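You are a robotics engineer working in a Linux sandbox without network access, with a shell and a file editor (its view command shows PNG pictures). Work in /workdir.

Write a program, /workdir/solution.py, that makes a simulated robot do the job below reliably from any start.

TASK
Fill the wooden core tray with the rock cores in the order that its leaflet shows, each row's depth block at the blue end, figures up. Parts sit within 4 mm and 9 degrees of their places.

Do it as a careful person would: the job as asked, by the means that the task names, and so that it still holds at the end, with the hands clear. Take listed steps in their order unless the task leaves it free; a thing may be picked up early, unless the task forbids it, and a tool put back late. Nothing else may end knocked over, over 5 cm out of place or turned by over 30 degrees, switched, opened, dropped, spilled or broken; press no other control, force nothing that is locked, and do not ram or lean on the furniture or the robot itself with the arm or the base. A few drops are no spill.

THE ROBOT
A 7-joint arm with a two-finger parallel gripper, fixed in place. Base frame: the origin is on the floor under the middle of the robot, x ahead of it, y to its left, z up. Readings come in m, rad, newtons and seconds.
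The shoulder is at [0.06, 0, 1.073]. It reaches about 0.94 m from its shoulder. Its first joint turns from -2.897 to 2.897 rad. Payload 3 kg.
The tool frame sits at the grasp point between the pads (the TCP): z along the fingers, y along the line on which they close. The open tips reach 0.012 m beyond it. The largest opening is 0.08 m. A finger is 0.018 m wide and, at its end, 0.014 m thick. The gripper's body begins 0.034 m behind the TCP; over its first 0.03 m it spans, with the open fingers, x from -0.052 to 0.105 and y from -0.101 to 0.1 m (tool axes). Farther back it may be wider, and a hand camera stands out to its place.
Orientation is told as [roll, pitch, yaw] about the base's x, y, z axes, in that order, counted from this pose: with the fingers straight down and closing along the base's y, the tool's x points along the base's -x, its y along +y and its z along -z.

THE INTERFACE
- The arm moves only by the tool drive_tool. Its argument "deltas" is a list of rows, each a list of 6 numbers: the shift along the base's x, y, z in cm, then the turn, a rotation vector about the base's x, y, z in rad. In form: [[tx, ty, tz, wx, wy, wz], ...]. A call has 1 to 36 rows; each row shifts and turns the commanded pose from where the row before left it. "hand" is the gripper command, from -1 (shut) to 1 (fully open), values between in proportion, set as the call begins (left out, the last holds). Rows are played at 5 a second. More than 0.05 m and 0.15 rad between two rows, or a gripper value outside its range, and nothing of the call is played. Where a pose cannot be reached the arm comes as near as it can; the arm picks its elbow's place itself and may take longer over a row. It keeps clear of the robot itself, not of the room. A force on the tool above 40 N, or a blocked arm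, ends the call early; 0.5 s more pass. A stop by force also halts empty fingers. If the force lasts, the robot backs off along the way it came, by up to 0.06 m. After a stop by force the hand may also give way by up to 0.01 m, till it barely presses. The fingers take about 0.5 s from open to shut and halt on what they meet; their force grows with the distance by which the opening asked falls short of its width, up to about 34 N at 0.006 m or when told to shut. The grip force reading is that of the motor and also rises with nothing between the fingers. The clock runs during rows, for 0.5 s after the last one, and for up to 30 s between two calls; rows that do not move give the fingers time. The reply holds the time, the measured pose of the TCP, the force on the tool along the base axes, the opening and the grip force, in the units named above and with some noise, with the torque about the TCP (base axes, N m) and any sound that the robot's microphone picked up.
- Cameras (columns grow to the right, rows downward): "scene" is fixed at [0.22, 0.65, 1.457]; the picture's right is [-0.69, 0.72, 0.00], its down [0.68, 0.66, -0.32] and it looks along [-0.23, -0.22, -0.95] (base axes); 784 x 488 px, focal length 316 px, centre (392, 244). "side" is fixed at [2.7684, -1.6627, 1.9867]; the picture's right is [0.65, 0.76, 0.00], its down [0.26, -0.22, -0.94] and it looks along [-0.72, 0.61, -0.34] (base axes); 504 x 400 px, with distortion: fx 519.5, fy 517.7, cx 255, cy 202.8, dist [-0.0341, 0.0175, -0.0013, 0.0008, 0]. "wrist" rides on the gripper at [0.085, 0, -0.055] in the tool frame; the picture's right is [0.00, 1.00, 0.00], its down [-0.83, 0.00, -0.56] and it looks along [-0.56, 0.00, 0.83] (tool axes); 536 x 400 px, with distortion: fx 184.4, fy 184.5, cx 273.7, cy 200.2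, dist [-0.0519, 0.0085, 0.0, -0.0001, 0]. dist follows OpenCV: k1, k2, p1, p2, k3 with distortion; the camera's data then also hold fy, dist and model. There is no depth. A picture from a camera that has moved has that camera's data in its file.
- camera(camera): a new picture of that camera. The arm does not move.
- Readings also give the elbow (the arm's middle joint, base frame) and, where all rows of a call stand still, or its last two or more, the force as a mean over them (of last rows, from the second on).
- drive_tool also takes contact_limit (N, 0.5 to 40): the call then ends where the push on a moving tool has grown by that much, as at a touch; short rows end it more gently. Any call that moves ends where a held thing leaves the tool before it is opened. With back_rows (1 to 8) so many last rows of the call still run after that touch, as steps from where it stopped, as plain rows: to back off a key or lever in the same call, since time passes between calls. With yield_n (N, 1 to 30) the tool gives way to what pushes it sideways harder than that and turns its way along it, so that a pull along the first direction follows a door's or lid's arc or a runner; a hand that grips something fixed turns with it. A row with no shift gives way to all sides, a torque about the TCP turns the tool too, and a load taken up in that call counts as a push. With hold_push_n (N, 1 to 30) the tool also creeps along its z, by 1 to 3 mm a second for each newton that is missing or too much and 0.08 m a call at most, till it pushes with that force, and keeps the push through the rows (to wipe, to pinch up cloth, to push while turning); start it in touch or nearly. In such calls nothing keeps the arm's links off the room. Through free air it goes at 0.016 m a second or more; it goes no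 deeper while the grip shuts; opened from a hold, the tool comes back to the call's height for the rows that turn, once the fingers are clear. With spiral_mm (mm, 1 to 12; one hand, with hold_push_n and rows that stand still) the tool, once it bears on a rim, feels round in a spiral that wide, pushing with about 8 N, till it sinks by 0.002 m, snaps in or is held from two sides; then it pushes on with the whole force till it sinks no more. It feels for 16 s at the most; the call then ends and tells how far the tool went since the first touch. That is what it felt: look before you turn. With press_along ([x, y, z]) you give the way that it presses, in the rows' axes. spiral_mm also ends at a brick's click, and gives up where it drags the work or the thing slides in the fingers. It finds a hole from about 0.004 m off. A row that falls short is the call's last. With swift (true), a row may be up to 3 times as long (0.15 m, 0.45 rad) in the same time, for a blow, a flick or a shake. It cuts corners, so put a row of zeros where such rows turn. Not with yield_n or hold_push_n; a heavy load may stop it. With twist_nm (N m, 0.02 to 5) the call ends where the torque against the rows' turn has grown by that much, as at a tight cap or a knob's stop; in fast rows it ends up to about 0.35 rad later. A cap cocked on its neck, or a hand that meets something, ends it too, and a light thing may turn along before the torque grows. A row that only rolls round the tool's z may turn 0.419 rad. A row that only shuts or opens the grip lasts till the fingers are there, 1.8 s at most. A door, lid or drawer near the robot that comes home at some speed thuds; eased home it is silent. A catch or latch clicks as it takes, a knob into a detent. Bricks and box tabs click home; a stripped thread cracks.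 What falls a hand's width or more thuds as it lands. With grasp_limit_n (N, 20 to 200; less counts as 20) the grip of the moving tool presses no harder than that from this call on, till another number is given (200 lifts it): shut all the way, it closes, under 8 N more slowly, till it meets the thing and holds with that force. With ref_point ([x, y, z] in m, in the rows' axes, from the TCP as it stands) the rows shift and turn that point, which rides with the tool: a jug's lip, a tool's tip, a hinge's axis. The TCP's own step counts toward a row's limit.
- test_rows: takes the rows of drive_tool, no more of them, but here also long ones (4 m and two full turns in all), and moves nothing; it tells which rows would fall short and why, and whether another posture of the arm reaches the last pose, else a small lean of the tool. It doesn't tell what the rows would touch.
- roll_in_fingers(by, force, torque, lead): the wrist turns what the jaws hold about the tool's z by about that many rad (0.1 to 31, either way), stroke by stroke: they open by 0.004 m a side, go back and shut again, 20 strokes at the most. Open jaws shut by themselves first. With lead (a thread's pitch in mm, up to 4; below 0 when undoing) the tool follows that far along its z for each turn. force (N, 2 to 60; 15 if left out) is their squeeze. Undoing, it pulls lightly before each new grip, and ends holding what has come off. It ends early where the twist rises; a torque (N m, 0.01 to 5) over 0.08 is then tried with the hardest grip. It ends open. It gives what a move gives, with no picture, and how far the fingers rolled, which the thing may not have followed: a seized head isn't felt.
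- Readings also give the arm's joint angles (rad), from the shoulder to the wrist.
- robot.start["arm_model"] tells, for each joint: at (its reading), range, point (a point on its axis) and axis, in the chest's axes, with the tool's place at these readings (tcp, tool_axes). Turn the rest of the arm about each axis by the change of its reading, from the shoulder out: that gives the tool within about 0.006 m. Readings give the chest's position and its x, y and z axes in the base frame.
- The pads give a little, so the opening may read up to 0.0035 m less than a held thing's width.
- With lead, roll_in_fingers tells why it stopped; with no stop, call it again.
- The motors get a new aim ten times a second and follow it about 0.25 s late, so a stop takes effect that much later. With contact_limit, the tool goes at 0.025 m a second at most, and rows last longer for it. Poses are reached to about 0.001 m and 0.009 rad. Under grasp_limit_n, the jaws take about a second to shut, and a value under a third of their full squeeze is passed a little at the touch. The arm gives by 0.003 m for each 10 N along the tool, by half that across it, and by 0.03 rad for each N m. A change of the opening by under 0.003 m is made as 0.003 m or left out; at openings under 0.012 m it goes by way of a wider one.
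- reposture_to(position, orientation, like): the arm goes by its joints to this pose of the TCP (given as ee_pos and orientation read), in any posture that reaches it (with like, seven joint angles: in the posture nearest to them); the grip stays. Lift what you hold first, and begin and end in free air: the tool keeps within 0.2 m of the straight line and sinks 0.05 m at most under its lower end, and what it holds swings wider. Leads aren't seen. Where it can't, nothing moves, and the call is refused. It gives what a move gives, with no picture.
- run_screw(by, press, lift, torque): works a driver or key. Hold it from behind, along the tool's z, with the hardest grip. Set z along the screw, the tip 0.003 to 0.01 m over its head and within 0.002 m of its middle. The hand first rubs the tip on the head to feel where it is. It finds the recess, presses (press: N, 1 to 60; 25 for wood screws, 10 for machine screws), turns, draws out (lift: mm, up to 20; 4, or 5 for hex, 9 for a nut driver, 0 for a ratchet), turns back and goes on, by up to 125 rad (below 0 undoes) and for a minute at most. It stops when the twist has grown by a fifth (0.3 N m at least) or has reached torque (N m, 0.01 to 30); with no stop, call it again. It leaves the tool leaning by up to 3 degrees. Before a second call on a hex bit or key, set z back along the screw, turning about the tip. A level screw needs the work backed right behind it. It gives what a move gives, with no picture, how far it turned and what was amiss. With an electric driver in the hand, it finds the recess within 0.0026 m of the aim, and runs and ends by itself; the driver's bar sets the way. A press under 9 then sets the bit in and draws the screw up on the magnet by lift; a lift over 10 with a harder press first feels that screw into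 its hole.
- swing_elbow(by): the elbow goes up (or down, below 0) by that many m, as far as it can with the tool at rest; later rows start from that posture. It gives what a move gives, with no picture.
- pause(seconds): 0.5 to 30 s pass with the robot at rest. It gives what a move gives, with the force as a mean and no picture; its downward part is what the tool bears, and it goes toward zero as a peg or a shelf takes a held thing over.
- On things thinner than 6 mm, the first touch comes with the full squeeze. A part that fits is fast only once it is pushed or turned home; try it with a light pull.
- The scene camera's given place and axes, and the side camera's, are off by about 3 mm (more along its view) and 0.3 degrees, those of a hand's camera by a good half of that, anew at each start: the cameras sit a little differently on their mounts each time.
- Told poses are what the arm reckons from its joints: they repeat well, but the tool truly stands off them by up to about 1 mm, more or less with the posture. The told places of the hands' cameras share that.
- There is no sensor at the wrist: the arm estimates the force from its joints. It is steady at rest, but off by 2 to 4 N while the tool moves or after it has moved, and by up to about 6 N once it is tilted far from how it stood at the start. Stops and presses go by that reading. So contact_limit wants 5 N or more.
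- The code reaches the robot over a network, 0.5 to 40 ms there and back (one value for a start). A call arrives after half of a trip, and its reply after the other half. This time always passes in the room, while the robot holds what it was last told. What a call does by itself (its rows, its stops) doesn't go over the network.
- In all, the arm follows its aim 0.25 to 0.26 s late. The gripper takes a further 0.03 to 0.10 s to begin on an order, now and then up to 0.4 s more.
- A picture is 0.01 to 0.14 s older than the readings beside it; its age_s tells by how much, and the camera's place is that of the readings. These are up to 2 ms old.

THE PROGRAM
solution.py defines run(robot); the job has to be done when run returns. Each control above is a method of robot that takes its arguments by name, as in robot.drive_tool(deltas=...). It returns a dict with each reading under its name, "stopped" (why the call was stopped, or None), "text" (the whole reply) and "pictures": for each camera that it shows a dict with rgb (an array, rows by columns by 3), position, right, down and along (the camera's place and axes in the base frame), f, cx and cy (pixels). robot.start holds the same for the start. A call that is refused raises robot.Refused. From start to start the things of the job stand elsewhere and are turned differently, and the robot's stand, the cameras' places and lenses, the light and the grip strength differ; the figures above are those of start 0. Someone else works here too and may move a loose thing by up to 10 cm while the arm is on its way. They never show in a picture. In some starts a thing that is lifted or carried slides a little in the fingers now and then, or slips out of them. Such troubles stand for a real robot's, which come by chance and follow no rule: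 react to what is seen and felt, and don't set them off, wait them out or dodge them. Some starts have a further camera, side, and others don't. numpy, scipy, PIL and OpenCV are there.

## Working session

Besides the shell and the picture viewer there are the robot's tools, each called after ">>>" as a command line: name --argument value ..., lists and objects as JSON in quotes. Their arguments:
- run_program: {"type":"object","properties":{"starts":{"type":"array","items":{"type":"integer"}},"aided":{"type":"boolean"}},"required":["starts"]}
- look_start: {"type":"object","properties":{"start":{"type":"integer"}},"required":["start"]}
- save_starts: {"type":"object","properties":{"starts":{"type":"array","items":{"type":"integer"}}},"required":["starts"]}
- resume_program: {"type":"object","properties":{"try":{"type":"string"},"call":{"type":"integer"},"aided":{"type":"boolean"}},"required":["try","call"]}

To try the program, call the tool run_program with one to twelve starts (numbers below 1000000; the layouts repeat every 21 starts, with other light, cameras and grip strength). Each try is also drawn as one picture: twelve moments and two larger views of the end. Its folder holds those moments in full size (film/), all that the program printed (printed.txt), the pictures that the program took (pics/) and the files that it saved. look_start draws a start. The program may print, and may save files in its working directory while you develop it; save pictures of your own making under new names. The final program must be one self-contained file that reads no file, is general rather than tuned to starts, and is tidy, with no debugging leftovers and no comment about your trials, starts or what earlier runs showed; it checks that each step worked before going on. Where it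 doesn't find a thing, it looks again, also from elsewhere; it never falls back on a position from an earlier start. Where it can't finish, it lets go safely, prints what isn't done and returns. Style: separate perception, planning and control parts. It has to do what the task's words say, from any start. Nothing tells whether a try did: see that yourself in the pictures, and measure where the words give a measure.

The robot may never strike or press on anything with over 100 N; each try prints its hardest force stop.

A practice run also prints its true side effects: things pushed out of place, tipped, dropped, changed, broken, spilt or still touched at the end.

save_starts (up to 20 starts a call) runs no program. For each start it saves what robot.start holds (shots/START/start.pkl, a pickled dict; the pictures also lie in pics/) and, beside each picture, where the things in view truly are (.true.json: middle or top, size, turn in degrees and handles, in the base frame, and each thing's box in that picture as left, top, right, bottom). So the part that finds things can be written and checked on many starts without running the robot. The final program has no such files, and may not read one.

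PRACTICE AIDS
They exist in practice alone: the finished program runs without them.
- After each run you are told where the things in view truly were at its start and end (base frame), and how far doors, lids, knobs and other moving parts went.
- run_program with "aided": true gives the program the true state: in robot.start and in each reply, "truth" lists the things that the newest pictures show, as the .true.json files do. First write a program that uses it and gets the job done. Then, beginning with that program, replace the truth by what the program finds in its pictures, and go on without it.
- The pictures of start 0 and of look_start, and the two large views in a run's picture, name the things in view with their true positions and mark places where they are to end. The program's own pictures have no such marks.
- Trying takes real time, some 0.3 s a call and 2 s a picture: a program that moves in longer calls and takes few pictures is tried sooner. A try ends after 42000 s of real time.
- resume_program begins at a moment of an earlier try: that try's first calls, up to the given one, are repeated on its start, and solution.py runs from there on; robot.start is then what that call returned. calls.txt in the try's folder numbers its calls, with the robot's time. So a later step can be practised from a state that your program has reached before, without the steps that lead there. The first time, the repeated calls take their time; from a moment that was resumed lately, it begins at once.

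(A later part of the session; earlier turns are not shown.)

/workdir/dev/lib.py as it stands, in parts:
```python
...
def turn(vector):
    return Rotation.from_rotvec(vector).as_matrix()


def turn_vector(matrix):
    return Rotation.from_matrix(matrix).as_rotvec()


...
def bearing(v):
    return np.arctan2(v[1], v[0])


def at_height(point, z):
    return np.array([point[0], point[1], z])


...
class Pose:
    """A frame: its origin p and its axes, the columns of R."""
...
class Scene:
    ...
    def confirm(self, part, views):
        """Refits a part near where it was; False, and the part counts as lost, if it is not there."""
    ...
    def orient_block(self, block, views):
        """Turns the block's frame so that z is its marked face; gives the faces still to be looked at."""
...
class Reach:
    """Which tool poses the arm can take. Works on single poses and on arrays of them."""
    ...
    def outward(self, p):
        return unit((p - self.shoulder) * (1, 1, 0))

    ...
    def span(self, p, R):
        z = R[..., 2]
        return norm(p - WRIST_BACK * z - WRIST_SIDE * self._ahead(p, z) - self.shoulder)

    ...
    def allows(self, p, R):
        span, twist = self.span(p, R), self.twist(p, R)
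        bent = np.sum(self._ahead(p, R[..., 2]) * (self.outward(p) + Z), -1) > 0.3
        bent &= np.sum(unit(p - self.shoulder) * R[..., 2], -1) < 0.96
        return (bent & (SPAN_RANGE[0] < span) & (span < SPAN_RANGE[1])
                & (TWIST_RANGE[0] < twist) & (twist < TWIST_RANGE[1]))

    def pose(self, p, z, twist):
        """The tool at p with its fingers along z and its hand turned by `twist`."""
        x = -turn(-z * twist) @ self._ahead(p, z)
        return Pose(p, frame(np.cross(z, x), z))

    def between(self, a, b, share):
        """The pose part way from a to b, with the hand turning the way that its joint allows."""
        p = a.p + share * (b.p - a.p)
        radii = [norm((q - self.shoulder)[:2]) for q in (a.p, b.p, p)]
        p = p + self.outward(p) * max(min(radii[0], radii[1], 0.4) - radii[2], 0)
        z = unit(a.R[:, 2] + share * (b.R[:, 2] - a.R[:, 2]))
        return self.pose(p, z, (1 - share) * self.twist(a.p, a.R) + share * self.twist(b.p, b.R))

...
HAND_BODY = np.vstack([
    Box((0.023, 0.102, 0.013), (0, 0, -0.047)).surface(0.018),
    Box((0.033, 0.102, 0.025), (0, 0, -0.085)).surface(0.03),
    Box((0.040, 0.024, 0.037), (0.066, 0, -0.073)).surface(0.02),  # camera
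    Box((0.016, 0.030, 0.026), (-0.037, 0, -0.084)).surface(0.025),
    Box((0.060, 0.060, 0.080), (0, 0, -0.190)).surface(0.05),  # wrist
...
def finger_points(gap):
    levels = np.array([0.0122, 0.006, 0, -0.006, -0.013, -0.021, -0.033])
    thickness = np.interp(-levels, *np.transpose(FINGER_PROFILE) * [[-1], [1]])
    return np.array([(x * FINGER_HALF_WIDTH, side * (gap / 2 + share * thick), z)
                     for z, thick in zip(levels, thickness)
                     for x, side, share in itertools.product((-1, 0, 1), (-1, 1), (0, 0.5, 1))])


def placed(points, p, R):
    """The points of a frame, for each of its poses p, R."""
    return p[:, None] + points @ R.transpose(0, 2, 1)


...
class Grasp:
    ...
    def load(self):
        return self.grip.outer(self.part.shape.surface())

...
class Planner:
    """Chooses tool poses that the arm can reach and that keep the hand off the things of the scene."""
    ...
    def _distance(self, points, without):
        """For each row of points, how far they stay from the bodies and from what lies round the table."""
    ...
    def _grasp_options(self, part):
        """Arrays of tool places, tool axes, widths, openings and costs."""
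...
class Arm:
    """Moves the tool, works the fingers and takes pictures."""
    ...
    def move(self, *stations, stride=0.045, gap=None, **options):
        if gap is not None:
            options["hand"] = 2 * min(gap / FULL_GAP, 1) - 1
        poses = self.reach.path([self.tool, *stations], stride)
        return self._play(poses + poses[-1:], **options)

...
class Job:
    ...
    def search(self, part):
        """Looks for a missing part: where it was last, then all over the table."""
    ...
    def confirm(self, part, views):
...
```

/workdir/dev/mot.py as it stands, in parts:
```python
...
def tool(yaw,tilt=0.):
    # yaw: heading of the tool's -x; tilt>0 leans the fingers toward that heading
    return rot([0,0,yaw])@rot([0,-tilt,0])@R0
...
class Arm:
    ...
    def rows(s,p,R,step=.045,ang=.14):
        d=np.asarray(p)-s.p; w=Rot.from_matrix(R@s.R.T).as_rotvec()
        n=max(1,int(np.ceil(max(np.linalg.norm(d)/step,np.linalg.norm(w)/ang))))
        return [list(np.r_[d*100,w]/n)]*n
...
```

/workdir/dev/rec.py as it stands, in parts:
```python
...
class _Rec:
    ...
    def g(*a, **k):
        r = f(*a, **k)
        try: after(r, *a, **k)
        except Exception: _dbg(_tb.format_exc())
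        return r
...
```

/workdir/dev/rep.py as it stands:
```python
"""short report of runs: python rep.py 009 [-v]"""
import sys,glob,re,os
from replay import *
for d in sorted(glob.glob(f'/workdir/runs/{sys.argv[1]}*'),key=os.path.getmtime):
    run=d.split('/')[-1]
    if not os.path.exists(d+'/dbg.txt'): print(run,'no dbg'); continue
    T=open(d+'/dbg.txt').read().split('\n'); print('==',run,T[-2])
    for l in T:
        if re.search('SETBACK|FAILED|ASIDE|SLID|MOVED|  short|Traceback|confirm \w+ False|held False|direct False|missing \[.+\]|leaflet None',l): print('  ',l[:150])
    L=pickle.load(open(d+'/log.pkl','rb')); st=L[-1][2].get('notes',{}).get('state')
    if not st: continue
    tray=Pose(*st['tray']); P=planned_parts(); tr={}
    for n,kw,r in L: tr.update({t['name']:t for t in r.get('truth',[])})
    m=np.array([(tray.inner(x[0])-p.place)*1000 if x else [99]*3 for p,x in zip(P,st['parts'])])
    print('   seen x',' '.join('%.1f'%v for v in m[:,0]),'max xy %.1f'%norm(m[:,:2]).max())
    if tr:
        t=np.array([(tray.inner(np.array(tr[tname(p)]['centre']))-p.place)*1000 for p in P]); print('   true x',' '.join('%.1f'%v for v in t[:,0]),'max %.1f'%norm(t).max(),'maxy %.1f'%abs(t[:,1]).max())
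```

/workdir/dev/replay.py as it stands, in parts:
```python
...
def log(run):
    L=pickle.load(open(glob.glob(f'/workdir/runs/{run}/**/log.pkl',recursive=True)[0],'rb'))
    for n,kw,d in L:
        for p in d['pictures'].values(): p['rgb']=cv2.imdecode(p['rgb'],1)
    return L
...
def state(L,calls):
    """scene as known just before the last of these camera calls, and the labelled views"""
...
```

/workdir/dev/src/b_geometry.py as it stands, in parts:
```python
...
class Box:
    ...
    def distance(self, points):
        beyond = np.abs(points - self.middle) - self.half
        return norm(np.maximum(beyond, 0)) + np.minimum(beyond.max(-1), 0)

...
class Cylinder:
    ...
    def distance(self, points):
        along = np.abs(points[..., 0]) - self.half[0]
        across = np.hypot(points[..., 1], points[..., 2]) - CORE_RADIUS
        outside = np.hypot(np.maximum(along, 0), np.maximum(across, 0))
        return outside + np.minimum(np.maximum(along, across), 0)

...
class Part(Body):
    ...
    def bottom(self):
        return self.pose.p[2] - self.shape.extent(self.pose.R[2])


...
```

>>> run_program --starts '[1,3,4,13]' --aided true

```text
start 1: the program ran to its end; ended at 918 s after 491 calls; force stops 0; side effects: none; picture: runs/009_start1/film.png
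truly, at the start (base frame, m): red depth block middle [0.304, 0.191, 0.759], turned 2.0 degrees; long sandstone core middle [0.018, 0.612, 0.766], turned -45.0 degrees; short sandstone core middle [0.432, 0.104, 0.758], turned -86.0 degrees; medium sandstone core middle [0.355, 0.669, 0.758], turned -73.0 degrees; medium limestone core middle [0.145, 0.583, 0.766], turned -45.0 degrees; yellow depth block middle [0.15, 0.389, 0.759], turned 139.0 degrees; short limestone core middle [0.046, 0.484, 0.766], turned -45.0 degrees; long limestone core middle [0.644, 0.179, 0.766], turned -30.0 degrees; short schist core middle [0.067, 0.661, 0.766], turned -45.0 degrees; long schist core middle [0.376, 0.127, 0.758], turned -157.0 degrees; white depth block middle [0.09, 0.391, 0.759], turned -136.0 degrees; long basalt core middle [0.599, 0.352, 0.763], turned 93.0 degrees; short basalt core middle [0.095, 0.534, 0.766], turned -45.0 degrees; short granite core middle [0.549, 0.234, 0.766], turned -30.0 degrees; long granite core middle [-0.032, 0.562, 0.766], turned -45.0 degrees; gneiss core middle [0.307, 0.768, 0.758], turned -157.0 degrees
truly, at the end (base frame, m): red depth block middle [0.219, 0.32, 0.749], turned -15.0 degrees; long sandstone core middle [0.323, 0.511, 0.773], turned -45.0 degrees; short sandstone core middle [0.372, 0.463, 0.773], turned -44.0 degrees; medium sandstone core middle [0.411, 0.424, 0.773], turned -45.0 degrees; medium limestone core middle [0.462, 0.374, 0.773], turned -45.0 degrees; yellow depth block middle [0.244, 0.514, 0.774], turned 46.0 degrees; short limestone core middle [0.268, 0.488, 0.773], turned -45.0 degrees; long limestone core middle [0.32, 0.437, 0.773], turned -45.0 degrees; short schist core middle [0.373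, 0.384, 0.773], turned -44.0 degrees; long schist core middle [0.419, 0.338, 0.773], turned -45.0 degrees; white depth block middle [0.205, 0.474, 0.774], turned -135.0 degrees; long basalt core middle [0.235, 0.442, 0.773], turned 135.0 degrees; short basalt core middle [0.276, 0.402, 0.773], turned -46.0 degrees; short granite core middle [0.305, 0.372, 0.773], turned -45.0 degrees; long granite core middle [0.346, 0.333, 0.773], turned -45.0 degrees; gneiss core middle [0.392, 0.29, 0.773], turned 135.0 degrees
Setback: the red depth block left the fingers.
Setback: the hand met something on its way to the red depth block.
Setback: the white depth block is not where it was.

start 3: the program ran to its end; ended at 536 s after 323 calls; force stops 0; side effects: none; picture: runs/009_start3/film.png
truly, at the start (base frame, m): red depth block middle [0.445, -0.036, 0.759], turned -156.0 degrees; long sandstone core middle [0.537, 0.408, 0.766], turned -90.0 degrees; short sandstone core middle [0.454, -0.368, 0.766], turned -87.0 degrees; medium sandstone core middle [0.745, 0.37, 0.758], turned -104.0 degrees; medium limestone core middle [0.606, 0.298, 0.766], turned -90.0 degrees; yellow depth block middle [0.5, 0.197, 0.759], turned -100.0 degrees; short limestone core middle [0.466, 0.26, 0.766], turned 88.0 degrees; long limestone core middle [0.524, -0.365, 0.766], turned -87.0 degrees; short schist core middle [0.752, 0.551, 0.758], turned -135.0 degrees; long schist core middle [0.503, -0.116, 0.758], turned 81.0 degrees; white depth block middle [0.438, 0.116, 0.759], turned 20.0 degrees; long basalt core middle [0.589, -0.252, 0.766], turned -87.0 degrees; short basalt core middle [0.536, 0.298, 0.766], turned -90.0 degrees; short granite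 core middle [0.519, -0.255, 0.766], turned -87.0 degrees; long granite core middle [0.467, 0.409, 0.766], turned -90.0 degrees; gneiss core middle [0.85, 0.376, 0.758], turned -37.0 degrees
truly, at the end (base frame, m): red depth block middle [0.689, 0.19, 0.774], turned 179.0 degrees; long sandstone core middle [0.691, 0.133, 0.773], turned -90.0 degrees; short sandstone core middle [0.69, 0.061, 0.773], turned -91.0 degrees; medium sandstone core middle [0.69, 0.008, 0.773], turned -90.0 degrees; medium limestone core middle [0.69, -0.062, 0.773], turned -90.0 degrees; yellow depth block middle [0.636, 0.191, 0.774], turned -180.0 degrees; short limestone core middle [0.635, 0.157, 0.773], turned 90.0 degrees; long limestone core middle [0.636, 0.082, 0.773], turned -90.0 degrees; short schist core middle [0.636, 0.008, 0.773], turned -89.0 degrees; long schist core middle [0.635, -0.057, 0.773], turned 90.0 degrees; white depth block middle [0.579, 0.19, 0.774], turned 0.0 degrees; long basalt core middle [0.58, 0.145, 0.773], turned -90.0 degrees; short basalt core middle [0.58, 0.089, 0.773], turned -90.0 degrees; short granite core middle [0.58, 0.049, 0.773], turned -90.0 degrees; long granite core middle [0.58, -0.008, 0.773], turned -90.0 degrees; gneiss core middle [0.85, 0.376, 0.758], turned -37.0 degrees
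Setback: the 52 mm gneiss core cannot be grasped.
Setback: the 52 mm gneiss core cannot be grasped.
Setback: the 52 mm gneiss core cannot be grasped.
Setback: the 52 mm gneiss core cannot be grasped.
Setback: the 52 mm gneiss core cannot be grasped.
Setback: the 52 mm gneiss core cannot be grasped.
Setback: the 52 mm gneiss core cannot be grasped.
Setback: the 52 mm gneiss core cannot be grasped.

start 4: the program ran to its end; ended at 913 s after 566 calls; force stops 0; side effects: none; picture: runs/009_start4/film.png
truly, at the start (base frame, m): red depth block middle [0.54, 0.06, 0.759], turned -135.0 degrees; long sandstone core middle [0.333, 0.426, 0.766], turned -44.0 degrees; short sandstone core middle [0.734, -0.119, 0.758], turned -109.0 degrees; medium sandstone core middle [0.514, 0.524, 0.762], turned -171.0 degrees; medium limestone core middle [0.461, 0.4, 0.766], turned -44.0 degrees; yellow depth block middle [0.466, 0.117, 0.759], turned 59.0 degrees; short limestone core middle [0.321, 0.274, 0.763], turned -131.0 degrees; long limestone core middle [0.913, -0.05, 0.766], turned -67.0 degrees; short schist core middle [0.248, 0.486, 0.758], turned 25.0 degrees; long schist core middle [0.61, 0.005, 0.758], turned 137.0 degrees; white depth block middle [0.494, 0.183, 0.759], turned 109.0 degrees; long basalt core middle [0.934, 0.079, 0.766], turned -67.0 degrees; short basalt core middle [0.413, 0.35, 0.766], turned -44.0 degrees; short granite core middle [0.87, 0.051, 0.766], turned -67.0 degrees; long granite core middle [0.285, 0.375, 0.766], turned -44.0 degrees; gneiss core middle [0.476, 0.687, 0.758], turned -40.0 degrees
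truly, at the end (base frame, m): red depth block middle [0.6, 0.376, 0.774], turned -135.0 degrees; long sandstone core middle [0.641, 0.337, 0.773], turned -45.0 degrees; short sandstone core middle [0.54, 0.141, 0.758], turned -44.0 degrees; medium sandstone core middle [0.73, 0.248, 0.773], turned 135.0 degrees; yellow depth block middle [0.563, 0.337, 0.774], turned 46.0 degrees; short limestone core middle [0.586, 0.312, 0.773], turned -44.0 degrees; long limestone core middle [0.64, 0.261, 0.773], turned -45.0 degrees; short schist core middle [0.691, 0.208, 0.773], turned -45.0 degrees; long schist core middle [0.738, 0.162, 0.773], turned 136.0 degrees; white depth block middle [0.522, 0.298, 0.774], turned -135.0 degrees; long basalt core middle [0.934, 0.079, 0.766], turned -67.0 degrees; short basalt core middle [0.594, 0.227, 0.773], turned -45.0 degrees; short granite core middle [0.623, 0.197, 0.773], turned -45.0 degrees; long granite core middle [0.664, 0.157, 0.773], turned -45.0 degrees; gneiss core middle [0.71, 0.112, 0.773], turned -45.0 degrees; wooden core tray middle [0.661, 0.237, 0.76], turned -45.0 degrees
Setback: the 68 mm basalt core cannot be grasped.
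Setback: the 68 mm basalt core cannot be grasped.
Setback: the 68 mm basalt core cannot be grasped.
Setback: the 68 mm basalt core cannot be grasped.
Setback: the 68 mm basalt core cannot be grasped.
Setback: the 68 mm basalt core cannot be grasped.
Setback: the 68 mm basalt core cannot be grasped.

start 13: the program ran to its end; ended at 1204 s after 652 calls; force stops 0; side effects: none; picture: runs/009_start13/film.png
truly, at the start (base frame, m): red depth block middle [0.29, 0.262, 0.759], turned -139.0 degrees; long sandstone core middle [0.056, 0.731, 0.766], turned -55.0 degrees; short sandstone core middle [0.437, 0.039, 0.758], turned 171.0 degrees; medium sandstone core middle [0.234, 0.721, 0.766], turned -55.0 degrees; medium limestone core middle [0.177, 0.681, 0.766], turned -55.0 degrees; yellow depth block middle [0.239, 0.319, 0.759], turned -14.0 degrees; short limestone core middle [0.031, 0.546, 0.762], turned -132.0 degrees; long limestone core middle [0.612, 0.136, 0.766], turned -68.0 degrees; short schist core middle [0.114, 0.771, 0.766], turned -55.0 degrees; long schist core middle [0.369, 0.165, 0.758], turned -91.0 degrees; white depth block middle [0.341, 0.212, 0.759], turned 84.0 degrees; long basalt core middle [0.635, 0.265, 0.766], turned -68.0 degrees; short basalt core middle [0.083, 0.387, 0.758], turned -169.0 degrees; short granite core middle [0.57, 0.238, 0.766], turned -68.0 degrees; long granite core middle [-0.001, 0.691, 0.766], turned -55.0 degrees; gneiss core middle [0.171, 0.812, 0.766], turned -55.0 degrees
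truly, at the end (base frame, m): red depth block middle [0.46, 0.14, 0.749], turned 106.0 degrees; long sandstone core middle [0.324, 0.512, 0.773], turned -45.0 degrees; short sandstone core middle [0.374, 0.461, 0.773], turned -46.0 degrees; medium sandstone core middle [0.413, 0.423, 0.773], turned -46.0 degrees; medium limestone core middle [0.461, 0.374, 0.773], turned -45.0 degrees; yellow depth block middle [0.121, 0.519, 0.758], turned 166.0 degrees; short limestone core middle [0.268, 0.488, 0.773], turned 135.0 degrees; long limestone core middle [0.321, 0.437, 0.773], turned -45.0 degrees; short schist core middle [0.373, 0.385, 0.773], turned -45.0 degrees; long schist core middle [0.42, 0.337, 0.773], turned -45.0 degrees; white depth block middle [0.204, 0.474, 0.774], turned -135.0 degrees; long basalt core middle [0.235, 0.444, 0.773], turned -45.0 degrees; short basalt core middle [0.276, 0.404, 0.773], turned 135.0 degrees; short granite core middle [0.304, 0.376, 0.773], turned -45.0 degrees; long granite core middle [0.345, 0.334, 0.773], turned -45.0 degrees; gneiss core middle [0.391, 0.289, 0.773], turned -45.0 degrees
Setback: the yellow depth block left the fingers.
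Setback: the red depth block left the fingers.
Setback: the arm did not arrive: it fell short.
Setback: the 72 mm limestone core is not where it was.
Setback: the 52 mm gneiss core left the fingers.
```

```bash
cd /workdir/dev && python rep.py 009 2>&1 | tail -120
```

```text
/workdir/dev/rep.py:9: SyntaxWarning: invalid escape sequence '\w'
  if re.search('SETBACK|FAILED|ASIDE|SLID|MOVED|  short|Traceback|confirm \w+ False|held False|direct False|missing \[.+\]|leaflet None',l): print('  ',l[:150])
== 009_start3 [323] cpu 38.5392
   [189] PICKED schi48 tilt 38 w [36.0, 50.0, 35.8] grip [7.7, 0.0, 13.8] twist 3.3 direct False
   [189] ASIDE schi48 [-0.1425, -0.1669, 0.0251]
   [303] SETBACK the 52 mm gneiss core cannot be grasped
   [305] SETBACK the 52 mm gneiss core cannot be grasped
   [307] SETBACK the 52 mm gneiss core cannot be grasped
   [309] SETBACK the 52 mm gneiss core cannot be grasped
   [311] SETBACK the 52 mm gneiss core cannot be grasped
   [313] SETBACK the 52 mm gneiss core cannot be grasped
   [315] SETBACK the 52 mm gneiss core cannot be grasped
   [317] SETBACK the 52 mm gneiss core cannot be grasped
   seen x -1.3 0.5 0.4 -0.9 1.1 4.0 -1.4 -1.7 -0.6 -0.3 -2.5 -0.1 0.6 -0.1 -1.5 -447.4 max xy 523.1
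   true x -0.7 0.5 0.2 -0.7 2.1 1.0 0.8 -1.4 -0.1 0.2 -0.4 0.8 1.4 -0.0 -0.5 -446.7 max 523.3 maxy 272.2
== 009_start1 [491] cpu 58.9645
   [41]   short stopped in row 9: the force on the tool changed by as much as was asked; the commanded pose now lies on the row's line, as far along as t
   [54]   short stopped in row 7: the held thing left the tool; the commanded pose is now the measured one [16.0, -282.9, 1.3]
   [54] SETBACK the red depth block left the fingers
   [72] PICKED red tilt 10 w [36.0, 50.0, 35.4] grip [-4.2, -0.0, 7.2] twist 0.7 direct False
   [72] ASIDE red [-0.1071, -0.1504, 0.0178]
   [96] PICKED red tilt 0 w [36.0, 50.0, 37.5] grip [-0.2, -0.0, 7.4] twist 1.6 direct False
   [96] ASIDE red [-0.0774, -0.1528, 0.0174]
   [120] PICKED red tilt 10 w [36.0, 50.0, 35.4] grip [-1.6, 0.0, 8.5] twist 1.3 direct False
   [120] ASIDE red [-0.1596, -0.1543, 0.018]
   [122]   short stopped in row 9: the force on the tool changed by as much as was asked; the commanded pose now lies on the row's line, as far along as 
   [142]   short stopped in row 10: the force on the tool changed by as much as was asked; the commanded pose now lies on the row's line, as far along as
   [142] SETBACK the hand met something on its way to the red depth block
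   [155] PICKED red tilt 10 w [36.0, 50.0, 37.5] grip [-9.2, 0.0, 7.0] twist 1.9 direct False
   [155] ASIDE red [-0.0734, -0.1598, 0.0184]
   [177] PICKED red tilt 0 w [36.0, 50.0, 35.4] grip [-3.2, 0.0, 8.4] twist 1.7 direct False
   [177] ASIDE red [-0.0774, -0.1498, 0.0183]
   [199] PICKED red tilt 0 w [36.0, 50.0, 35.4] grip [-2.6, -0.0, 8.3] twist 2.7 direct False
   [199] ASIDE red [-0.0221, -0.1509, 0.0182]
   [214]      confirm whit False 1 [0.29, 0.44] none
   [214] SETBACK the white depth block is not where it was
   [233]   short stopped in row 9: the force on the tool changed by as much as was asked; the commanded pose now lies on the row's line, as far along as 
   [312] SLID lime72
   seen x -2.7 117.3 0.6 -1.9 -2.2 0.1 -0.3 -0.9 -1.9 0.2 -1.4 -0.4 1.5 1.1 -0.0 -1.1 max xy 239.4
   true x -1.2 117.7 -0.4 -1.1 -1.7 -0.7 0.5 -0.5 -1.3 -0.0 -0.6 -1.0 0.8 1.1 0.2 -0.2 max 241.2 maxy 209.1
== 009_start4 [566] cpu 143.5883
   [28] review 13 missing ['lime72', 'lime48']
   [75]   short stopped in row 3: the force on the tool changed by as much as was asked; the commanded pose now lies on the row's line, as far along as t
   [99]   short stopped in row 3: the force on the tool changed by as much as was asked; the commanded pose now lies on the row's line, as far along as t
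   [105]   short stopped in row 3: the force on the tool changed by as much as was asked; the commanded pose now lies on the row's line, as far along as 
   [111]   short stopped in row 3: the force on the tool changed by as much as was asked; the commanded pose now lies on the row's line, as far along as 
   [111] PUT_IN FAILED
   [111] ASIDE whit [-0.1013, -0.154, 0.0364]
   [135]   short stopped in row 9: the force on the tool changed by as much as was asked; the commanded pose now lies on the row's line, as far along as 
   [152]   short stopped in row 2: the force on the tool changed by as much as was asked; the commanded pose now lies on the row's line, as far along as 
   [158]   short stopped in row 9: the force on the tool changed by as much as was asked; the commanded pose now lies on the row's line, as far along as 
   [175]   short stopped in row 3: the force on the tool changed by as much as was asked; the commanded pose now lies on the row's line, as far along as 
   [181]   short stopped in row 9: the force on the tool changed by as much as was asked; the commanded pose now lies on the row's line, as far along as 
   [198]   short stopped in row 9: the force on the tool changed by as much as was asked; the commanded pose now lies on the row's line, as far along as 
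   [202] TRAY MOVED
   [252] PUT_IN FAILED
   [252] ASIDE sand40 [-0.0204, -0.1539, 0.0206]
   [254]   short stopped in row 17: the force on the tool changed by as much as was asked; the commanded pose now lies on the row's line, as far along as
   [292]   short stopped in row 8: the force on the tool changed by as much as was asked; the commanded pose now lies on the row's line, as far along as 
   [335]      confirm red False 4 [0.39, 0.58] none
   [335] review 11 missing ['red']
   [396] ASIDE sand40 [-0.0251, -0.1545, 0.0247]
   [398]   short stopped in row 18: the force on the tool changed by as much as was asked; the commanded pose now lies on the row's line, as far along as
   [450] ASIDE gran40 [0.2227, -0.1411, 0.0245]
   [462] SETBACK the 68 mm basalt core cannot be grasped
   [464] SETBACK the 68 mm basalt core cannot be grasped
   [466] SETBACK the 68 mm basalt core cannot be grasped
   [468] SETBACK the 68 mm basalt core cannot be grasped
   [470] SETBACK the 68 mm basalt core cannot be grasped
   [472] SETBACK the 68 mm basalt core cannot be grasped
   [474] SETBACK the 68 mm basalt core cannot be grasped
   [566] review 3 missing ['red']
   seen x -2.7 99.0 -0.4 -3.4 -6.2 5.4 -1.1 -0.9 0.3 1.0 -0.5 400.3 0.2 0.2 -0.5 -0.7 max xy 422.4
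   true x -0.7 -2.0 -2.0 -3.6 -6.1 -1.0 0.2 -1.4 -0.8 -1.0 -0.9 400.1 -0.8 -0.5 -0.6 0.3 max 422.3 maxy 208.9
== 009_start13 [652] cpu 69.8408
   [37]   short stopped in row 11: the held thing left the tool; the commanded pose is now the measured one [-1.2, -35.8, 0.6]
   [37] SETBACK the yellow depth block left the fingers
   [55] PICKED yell tilt 0 w [38.0, 52.0, 38.0] grip [-3.2, -0.0, 10.4] twist 1.2 direct False
   [55] ASIDE yell [-0.2349, -0.0274, 0.0291]
   [77] PICKED yell tilt 0 w [38.0, 52.0, 38.0] grip [-2.6, 0.0, 11.3] twist 1.5 direct False
   [77] ASIDE yell [-0.23, -0.0811, 0.03]
   [101] PICKED yell tilt 0 w [38.0, 52.0, 38.0] grip [-2.5, -0.0, 11.7] twist 1.4 direct False
   [101] ASIDE yell [-0.23, -0.0246, 0.0304]
   [125] PICKED yell tilt 0 w [38.0, 52.0, 38.0] grip [-3.0, -0.0, 10.8] twist 1.5 direct False
   [125] ASIDE yell [-0.2296, -0.0809, 0.0295]
   [147] PICKED yell tilt 0 w [38.0, 52.0, 38.0] grip [-2.6, 0.0, 10.9] twist 1.4 direct False
   [147] ASIDE yell [-0.23, -0.0528, 0.0296]
   [171] PICKED yell tilt 0 w [38.0, 52.0, 38.0] grip [-3.4, -0.0, 10.7] twist 1.5 direct False
   [171] ASIDE yell [-0.2293, -0.0242, 0.0294]
   [193] PICKED yell tilt 0 w [38.0, 52.0, 38.0] grip [-2.5, 0.0, 10.6] twist 1.5 direct False
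   [193] ASIDE yell [-0.2301, -0.0812, 0.0294]
   [213]   short stopped in row 6: the held thing left the tool; the commanded pose is now the measured one [1.1, 0.6, -17.2]
   [213] SETBACK the red depth block left the fingers
   [222]   short None [1.0, 1.7, 3.8]
   [222] SETBACK the arm did not arrive: it fell short
   [234] PICKED red tilt 0 w [38.0, 52.0, 35.1] grip [-3.0, -0.0, 8.6] twist 1.8 direct False
   [234] ASIDE red [-0.0511, -0.1548, 0.0183]
   [256] PICKED red tilt 0 w [36.0, 50.0, 37.1] grip [-2.1, -0.0, 1.8] twist 0.1 direct False
   [256] ASIDE red [-0.0767, -0.1512, 0.0115]
   [258]   short stopped in row 19: the force on the tool changed by as much as was asked; the commanded pose now lies on the row's line, as far along as
   [278] PICKED red tilt 10 w [36.0, 50.0, 37.1] grip [-1.5, -0.0, 8.4] twist 2.7 direct False
   [278] ASIDE red [0.0096, -0.1559, 0.0178]
   [304] PICKED red tilt 10 w [36.0, 50.0, 37.1] grip [-5.4, -0.0, 9.2] twist 0.3 direct False
   [304] ASIDE red [0.2945, -0.1192, 0.0179]
   [326] PICKED red tilt 0 w [36.0, 50.0, 35.1] grip [-3.5, 0.0, 7.6] twist -1.6 direct False
   [326] ASIDE red [0.2786, -0.108, 0.0174]
   [329]   short stopped in row 18: the force on the tool changed by as much as was asked; the commanded pose now lies on the row's line, as far along as
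   [349] PICKED red tilt 0 w [36.0, 50.0, 35.1] grip [-3.4, -0.0, 7.8] twist -0.1 direct False
   [349] ASIDE red [0.2752, -0.114, 0.0175]
   [414]      confirm lime72 False 1 [0.39, 0.26] none
   [420] review 4 missing ['lime72']
   [420] SETBACK the 72 mm limestone core is not where it was
   [541]   short stopped in row 8: the force on the tool changed by as much as was asked; the commanded pose now lies on the row's line, as far along as 
   [622]   short stopped in row 8: the held thing left the tool; the commanded pose is now the measured one [-0.2, 0.1, -0.0]
   [622] SETBACK the 52 mm gneiss core left the fingers
   seen x -94.9 415.6 0.1 -1.4 0.4 4.8 -1.3 -0.7 -1.3 0.1 -0.5 -2.3 -0.6 -1.3 -0.7 -1.8 max xy 447.3
   true x -91.6 416.0 -0.8 -1.0 1.3 1.6 -0.0 -0.2 -0.3 -0.5 1.0 -2.1 -0.2 -2.1 -0.8 0.1 max 448.8 maxy 166.4
```

```bash
cd /workdir/dev && sed -i "s/if re.search('SETBACK/if re.search(r'SETBACK/; s/print('  ',l\[:150\])/print('  ',re.sub(r'stopped in row (\\\\d+): (.{22}).* \\\\[',r'row \\\\1 \\\\2 [',l)[:130])/" rep.py && cat > t1.py <<'E'
from replay import *
def why(run,calls,name,sel):
    L=log(run); S,V=state(L,calls); p=S.by[name]; S.confirm(p,V)
    if not p.is_core: print(S.orient_block(p,V))
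    pl=Planner(S,S.arm.reach,S.arm.camera); P,R,w,o,c=pl._grasp_options(p)
    print(run,name,p.pose.p.round(4),p.pose.R[:,2].round(2),'outward',pl.reach.outward(p.pose.p).round(2),'n',len(c),'allowed',pl.reach.allows(P,R).sum(),'minspan',pl.reach.span(P,R).min())
    k=np.nonzero(pl.reach.allows(P,R)&sel(c))[0]; rows=[]
    for i in k:
        b=placed(HAND_BODY,P[[i]],R[[i]]); f=placed(finger_points(o[i]),P[[i]],R[[i]]); g=S.ground.height
        r=np.array([pl._distance(b,[p])[0],pl._distance(f,[p])[0],(b[...,2]-g(b)).min(),(f[...,2]-np.minimum(g(f),p.bottom()+.005)).min(),b[...,2].min()-.74,p.distance(b).min()])*1000
        rows.append((r.min(),'cost %.2f tilt %.0f w %.0f span %.4f'%(c[i],np.degrees(np.arccos(-R[i,2,2])),w[i]*1000,pl.reach.span(P[i],R[i])),((P[i]-p.pose.p)*1000).round(0),r.round(1)))
    for r in sorted(rows,key=lambda r:-r[0])[:12:3]: print('  ',*r[1:])
why('009_start3',[303],'gnei52',lambda c:c<99)
why('009_start4',[462],'basa68',lambda c:c<99)
why('009_start13',[73],'yell',lambda c:c<4)
why('009_start1',[92],'red',lambda c:c<4)
E
python t1.py; grep -E "^\[(4[0-9]|5[0-9]|6[0-9]|7[0-7])\]" ../runs/009_start13/dbg.txt | grep -E "yell|letter" | cut -c1-140
```

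```text
009_start3 gnei52 [0.8489 0.3762 0.7581] [-0.  0.  1.] outward [ 0.9   0.43 -0.  ] n 7560 allowed 108 minspan 0.6964738221054548
   cost 4.51 tilt 45 w 52 span 0.7123 [4. 6. 9.] [-31.   20.9 -22.4   6.7 -22.4  17.6]
   cost 4.28 tilt 45 w 52 span 0.7127 [4. 6. 7.] [-31.7  20.9 -23.9   5.2 -23.9  16.5]
   cost 4.06 tilt 45 w 52 span 0.7131 [4. 6. 6.] [-32.5  20.9 -25.4   3.7 -25.4  15.3]
   cost 4.64 tilt 50 w 52 span 0.7097 [4. 6. 9.] [-33.5  19.7 -30.9   6.9 -30.9  16.6]
009_start4 basa68 [0.9342 0.079  0.7645] [ 0. -0.  1.] outward [ 1.    0.09 -0.  ] n 10260 allowed 117 minspan 0.6960940724446524
   cost 4.12 tilt 30 w 68 span 0.7139 [-6. -3.  9.] [30.8 68.4 -1.3  6.7 11.7 27.7]
   cost 3.89 tilt 30 w 68 span 0.7142 [-6. -3.  7.] [30.3 68.1 -2.8  5.2 10.2 26.3]
   cost 3.67 tilt 30 w 68 span 0.7145 [-6. -3.  6.] [29.9 67.7 -4.3  3.7  8.7 24.9]
   cost 4.33 tilt 38 w 68 span 0.7164 [6. 3. 9.] [ 31.3 106.2 -16.4   6.5  -3.4  18.9]
[array([ 2.42572369e-01,  9.70133313e-01, -2.57039219e-13]), array([-2.42572369e-01, -9.70133313e-01,  2.57039219e-13])]
009_start13 yell [0.1569 0.5608 0.7555] [-0. -0. -1.] outward [ 0.17  0.99 -0.  ] n 1620 allowed 1113 minspan 0.41199548008333653
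   cost 2.01 tilt 50 w 36 span 0.5358 [ 3. -1. 18.] [ 9.7 33.9 17.2 16.9 30.2 24.2]
   cost 2.10 tilt 50 w 36 span 0.5368 [ 0.  0. 18.] [ 7.3 36.5 17.2 16.9 30.2 26.6]
   cost 1.11 tilt 50 w 36 span 0.5374 [ 3. -1. 12.] [ 5.3 33.9 11.2 10.9 24.2 21. ]
   cost 1.20 tilt 50 w 36 span 0.5384 [ 0.  0. 12.] [ 4.1 36.5 11.2 10.9 24.2 23.7]
[]
009_start1 red [0.159  0.3812 0.7528] [-0.97  0.25 -0.  ] outward [ 0.25  0.97 -0.  ] n 2160 allowed 1404 minspan 0.2724421341758111
   cost 2.31 tilt 50 w 36 span 0.3750 [-7.  2.  8.] [ 3.3 24.4  4.4  4.2 17.4 24.2]
   cost 1.91 tilt 55 w 36 span 0.3797 [ 7. -2.  8.] [-2.7 17.3  7.6  0.8 10.6 13.7]
   cost 2.44 tilt 50 w 36 span 0.3750 [-7.  2.  8.] [ 3.3 27.   4.4 -3.1 17.4 24.2]
   cost 2.44 tilt 50 w 36 span 0.3715 [ 3. -1.  8.] [ 2.5 23.7 15.6 -3.1 17.4 17.5]
[45]      confirm yell True 1 [1.0] err [0.8, -0.0, 4.4]
[45]      lettering [-0.0, -0.0, 1.0] 0.011
[47]      lettering [-0.7, -0.7, -0.0] 0.04
[47]      lettering [-0.0, -0.0, 1.0] 0.033
[49]      confirm yell True 3 [0.93] err [1.0, -1.3, -0.1]
[49]      lettering [-0.7, -0.7, 0.0] 0.023
[49]      lettering [0.0, -0.0, 1.0] 0.02
[51]      lettering [0.7, 0.7, -0.0] 0.095
[51]      lettering [-0.7, -0.7, 0.0] 0.028
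[51]      lettering [0.0, -0.0, 1.0] 0.02
[55] PICKED yell tilt 0 w [38.0, 52.0, 38.0] grip [-3.2, -0.0, 10.4] twist 1.2 direct False
[55] ASIDE yell [-0.2349, -0.0274, 0.0291]
[65]      confirm yell True 3 [0.9] err [0.3, 1.6, -0.2]
[65]      lettering [-0.0, -0.0, 1.0] 0.015
[67]      lettering [-0.2, -1.0, -0.0] 0.114
[67]      lettering [-0.0, -0.0, 1.0] 0.018
[69]      confirm yell True 1 [1.0] err [0.9, 0.6, -0.7]
[69]      lettering [-0.0, -0.0, 1.0] 0.018
[71]      lettering [-0.2, -1.0, -0.0] 0.117
[71]      lettering [-0.0, -0.0, 1.0] 0.019
[73]      confirm yell True 3 [0.91] err [0.8, 0.9, -0.5]
[73]      lettering [-0.2, -1.0, -0.0] 0.12
[73]      lettering [0.0, -0.0, 1.0] 0.019
[77] PICKED yell tilt 0 w [38.0, 52.0, 38.0] grip [-2.6, 0.0, 11.3] twist 1.5 direct False
[77] ASIDE yell [-0.23, -0.0811, 0.03]
```

```bash
cd /workdir/dev && python - <<'E'
import util,numpy as np
m=util.load(0)['arm_model']; print(m['range'])
E
cat > probe.py <<'E'
def run(robot):
    arm=Arm(robot); R=arm.reach; out=[]
    o=R.outward(arm.tool.p); b=bearing(o)
    arm.move(R.pose(arm.tool.p,-Z,.8))
    def test(poses):
        leg=[arm.tool]+poses
        rows=[np.r_[100*(b.p-a.p),turn_vector(b.R@a.R.T)].tolist() for a,b in itertools.pairwise(leg)]
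        return robot.test_rows(deltas=rows)
    for r in (.3,.36,.42,.5,.58,.66,.74):
        p=at_height(R.shoulder+r*o,.765)
        for tw in (-1.9,-1.57,-1.05,-.52,0,.52,1.05,1.57,2.09,2.62,3.14,3.5):
            P=R.pose(p,-Z,tw)
            for sg in (1,-1):
                poses=[R.between(arm.tool,P,.5),P]+[Pose(p,P.R@turn(Y*sg*a)) for a in np.radians(np.arange(5,61,5))]
                t=test(poses); out.append((r,tw,sg,[(q.p,q.R) for q in poses],t['text']))
    import pickle; pickle.dump((R.shoulder,out),open('reach.pkl','wb'))
E
cat lib.py probe.py > ../solution.py
```

```text
[[-2.86234, 2.86234], [-1.72788, 1.72788], [-2.86234, 2.86234], [0.10472, 3.03687], [-2.86234, 2.86234], [-0.57596, 3.12414], [-3.64774, 2.07694]]
```

>>> run_program --starts '[2]' --aided true

```text
start 2: the program ran to its end; ended at 6 s after 169 calls; force stops 0; side effects: none; picture: runs/010_start2/film.png
truly, at the start (base frame, m): red depth block middle [0.317, 0.24, 0.759], turned 164.0 degrees; long sandstone core middle [-0.017, 0.707, 0.766], turned -44.0 degrees; short sandstone core middle [0.498, 0.04, 0.758], turned -170.0 degrees; medium sandstone core middle [0.3, 0.743, 0.758], turned -19.0 degrees; medium limestone core middle [0.11, 0.681, 0.766], turned -44.0 degrees; yellow depth block middle [0.163, 0.422, 0.759], turned 67.0 degrees; short limestone core middle [0.115, 0.513, 0.758], turned -60.0 degrees; long limestone core middle [0.649, 0.196, 0.766], turned -22.0 degrees; short schist core middle [0.031, 0.757, 0.766], turned -44.0 degrees; long schist core middle [0.37, 0.156, 0.758], turned -65.0 degrees; white depth block middle [0.345, 0.285, 0.759], turned -152.0 degrees; long basalt core middle [0.573, 0.301, 0.766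], turned -22.0 degrees; short basalt core middle [0.061, 0.631, 0.766], turned -44.0 degrees; short granite core middle [0.546, 0.236, 0.766], turned -22.0 degrees; long granite core middle [-0.066, 0.657, 0.766], turned -44.0 degrees; gneiss core middle [0.135, 0.832, 0.762], turned -166.0 degrees
truly, at the end (base frame, m): red depth block middle [0.317, 0.24, 0.759], turned 164.0 degrees; long sandstone core middle [-0.017, 0.707, 0.766], turned -44.0 degrees; short sandstone core middle [0.498, 0.04, 0.758], turned -170.0 degrees; medium sandstone core middle [0.3, 0.743, 0.758], turned -19.0 degrees; medium limestone core middle [0.11, 0.681, 0.766], turned -44.0 degrees; yellow depth block middle [0.163, 0.422, 0.759], turned 67.0 degrees; short limestone core middle [0.115, 0.513, 0.758], turned -60.0 degrees; long limestone core middle [0.649, 0.196, 0.766], turned -22.0 degrees; short schist core middle [0.031, 0.757, 0.766], turned -44.0 degrees; long schist core middle [0.37, 0.156, 0.758], turned -65.0 degrees; white depth block middle [0.345, 0.285, 0.759], turned -152.0 degrees; long basalt core middle [0.573, 0.301, 0.766], turned -22.0 degrees; short basalt core middle [0.061, 0.631, 0.766], turned -44.0 degrees; short granite core middle [0.546, 0.236, 0.766], turned -22.0 degrees; long granite core middle [-0.066, 0.657, 0.766], turned -44.0 degrees; gneiss core middle [0.135, 0.832, 0.762], turned -166.0 degrees
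```

```bash
cd /workdir/dev && python - <<'E'
import pickle,collections,re
sh,out=pickle.load(open('../runs/010_start2/reach.pkl','rb'))
c=collections.Counter(re.sub(r'[-\d.]+','#',o[4])[:330] for o in out)
for k,v in c.most_common(5): print(v,k)
print([o[4] for o in out if 'joint' in o[4]][3][:600])
E
```

```text
131 every row is in reach
4 would fall short: row # (row #: the arm would meet the robot's body; short by # m and # rad; another posture of the arm reaches the last pose)
4 would fall short: row # (row #: joint # at its end (# is at the shoulder); short by # m and # rad; no clear posture reaches the last pose from here; it does with the tool turned by [#, #, #] rad about the base axes)
4 would fall short: row #, #, #, #, #, #, #, # (row #: the arm is stretched; short by # m and # rad; no clear posture reaches the last pose from here)
3 would fall short: row #, #, #, # (row #: the arm is stretched; short by # m and # rad; no clear posture reaches the last pose from here; it does with the tool turned by [#, #, #] rad about the base axes)
would fall short: row 13, 14 (row 13: joint 5, 7 at its end (1 is at the shoulder); short by 0.002 m and 0.105 rad; another posture of the arm reaches the last pose)
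```

```bash
cd /workdir/dev && cat > t4.py <<'E'
from lib import *
import pickle,re
sh,out=pickle.load(open('../runs/010_start2/reach.pkl','rb')); R=Reach(sh)
for sg in (1,-1):
  print('sg',sg,'camera z',round(out[0 if sg==1 else 1][3][-1][1][2,0],2))
  for r in sorted({o[0] for o in out}):
    l=[]
    for o in out:
        if o[0]==r and o[2]==sg:
            m=re.search(r'\(row (\d+): ([^;]*)',o[4]); real=(int(m[1])-3)*5 if m else 60
            w='' if not m else 'B' if 'body' in m[2] else 'S' if 'stretch' in m[2] else 'j'+''.join(re.findall(r'\d',m[2].split('at')[0]))
            ok=[R.allows(*q) for q in o[3][1:]]+[False]; l.append('%2d%-4s%2d'%(real,w,(ok.index(False)-1)*5))
    print('%.2f'%r,'|'.join(l))
E
python t4.py
```

```text
sg 1 camera z 0.87
0.30 60    -5|60    50|60    40|60    35|60    30|60    35|60    40|60    50|60     0|55B    0|35j5   0|15j46  0
0.36 60    -5|60    55|60    45|60    35|60    30|60    35|60    45|60    55|60    55|60    45|40j5  30|50B   -5
0.42 60    -5|60    60|60    45|60    35|60    30|60    35|60    45|60    60|60    60|60    50|45j5  35|55j25  0
0.50 60    -5|60    60|60    50|60    35|60    30|60    35|60    50|60    60|60    60|60    55|50j5  40|60     0
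0.58 60    -5|60    60|60    55|60    35|60    30|60    35|60    55|60    60|60    60|60    60|55j5  45|60    -5
0.66 60    -5|60    60|60    60|40S   35|40S   30|40S   35|60    60|60    60|60    60|60    60|55j5  45|60    -5
0.74 60    -5|60    60|30S   25|20S   15|15S   15|20S   15|30S   25|60    60|60    60|60    60|60    50|60    -5
sg -1 camera z -0.87
0.30 60    -5|55B   15|60     0|35B    0|35j5   0|60     0|60     0|60    50|60    40|60    35|60    30|60    30
0.36 60    -5|60    20|55B   45|50j57 45|40j5  30|60    45|60    55|60    55|60    45|60    35|60    30|60    -5
0.42 60    -5|60    25|60    50|55B   50|45j5  35|60    50|60    60|60    60|60    45|60    35|60    30|60    30
0.50 60    -5|60    30|60    60|60    55|50j5  40|60    55|60    60|60    60|60    50|60    35|60    30|60    30
0.58 60    -5|60    40|60    60|60    60|55j5  45|60    60|60    60|60    60|60    55|60    35|60    30|60    -5
0.66 60    -5|60    45|60    60|60    60|55j5  45|60    60|60    60|60    60|60    60|40S   35|35S   30|40S   -5
0.74 40j7  -5|60    55|60    60|60    60|60    50|60    60|60    60|60    60|30S   25|20S   15|15S   15|20S   -5
```

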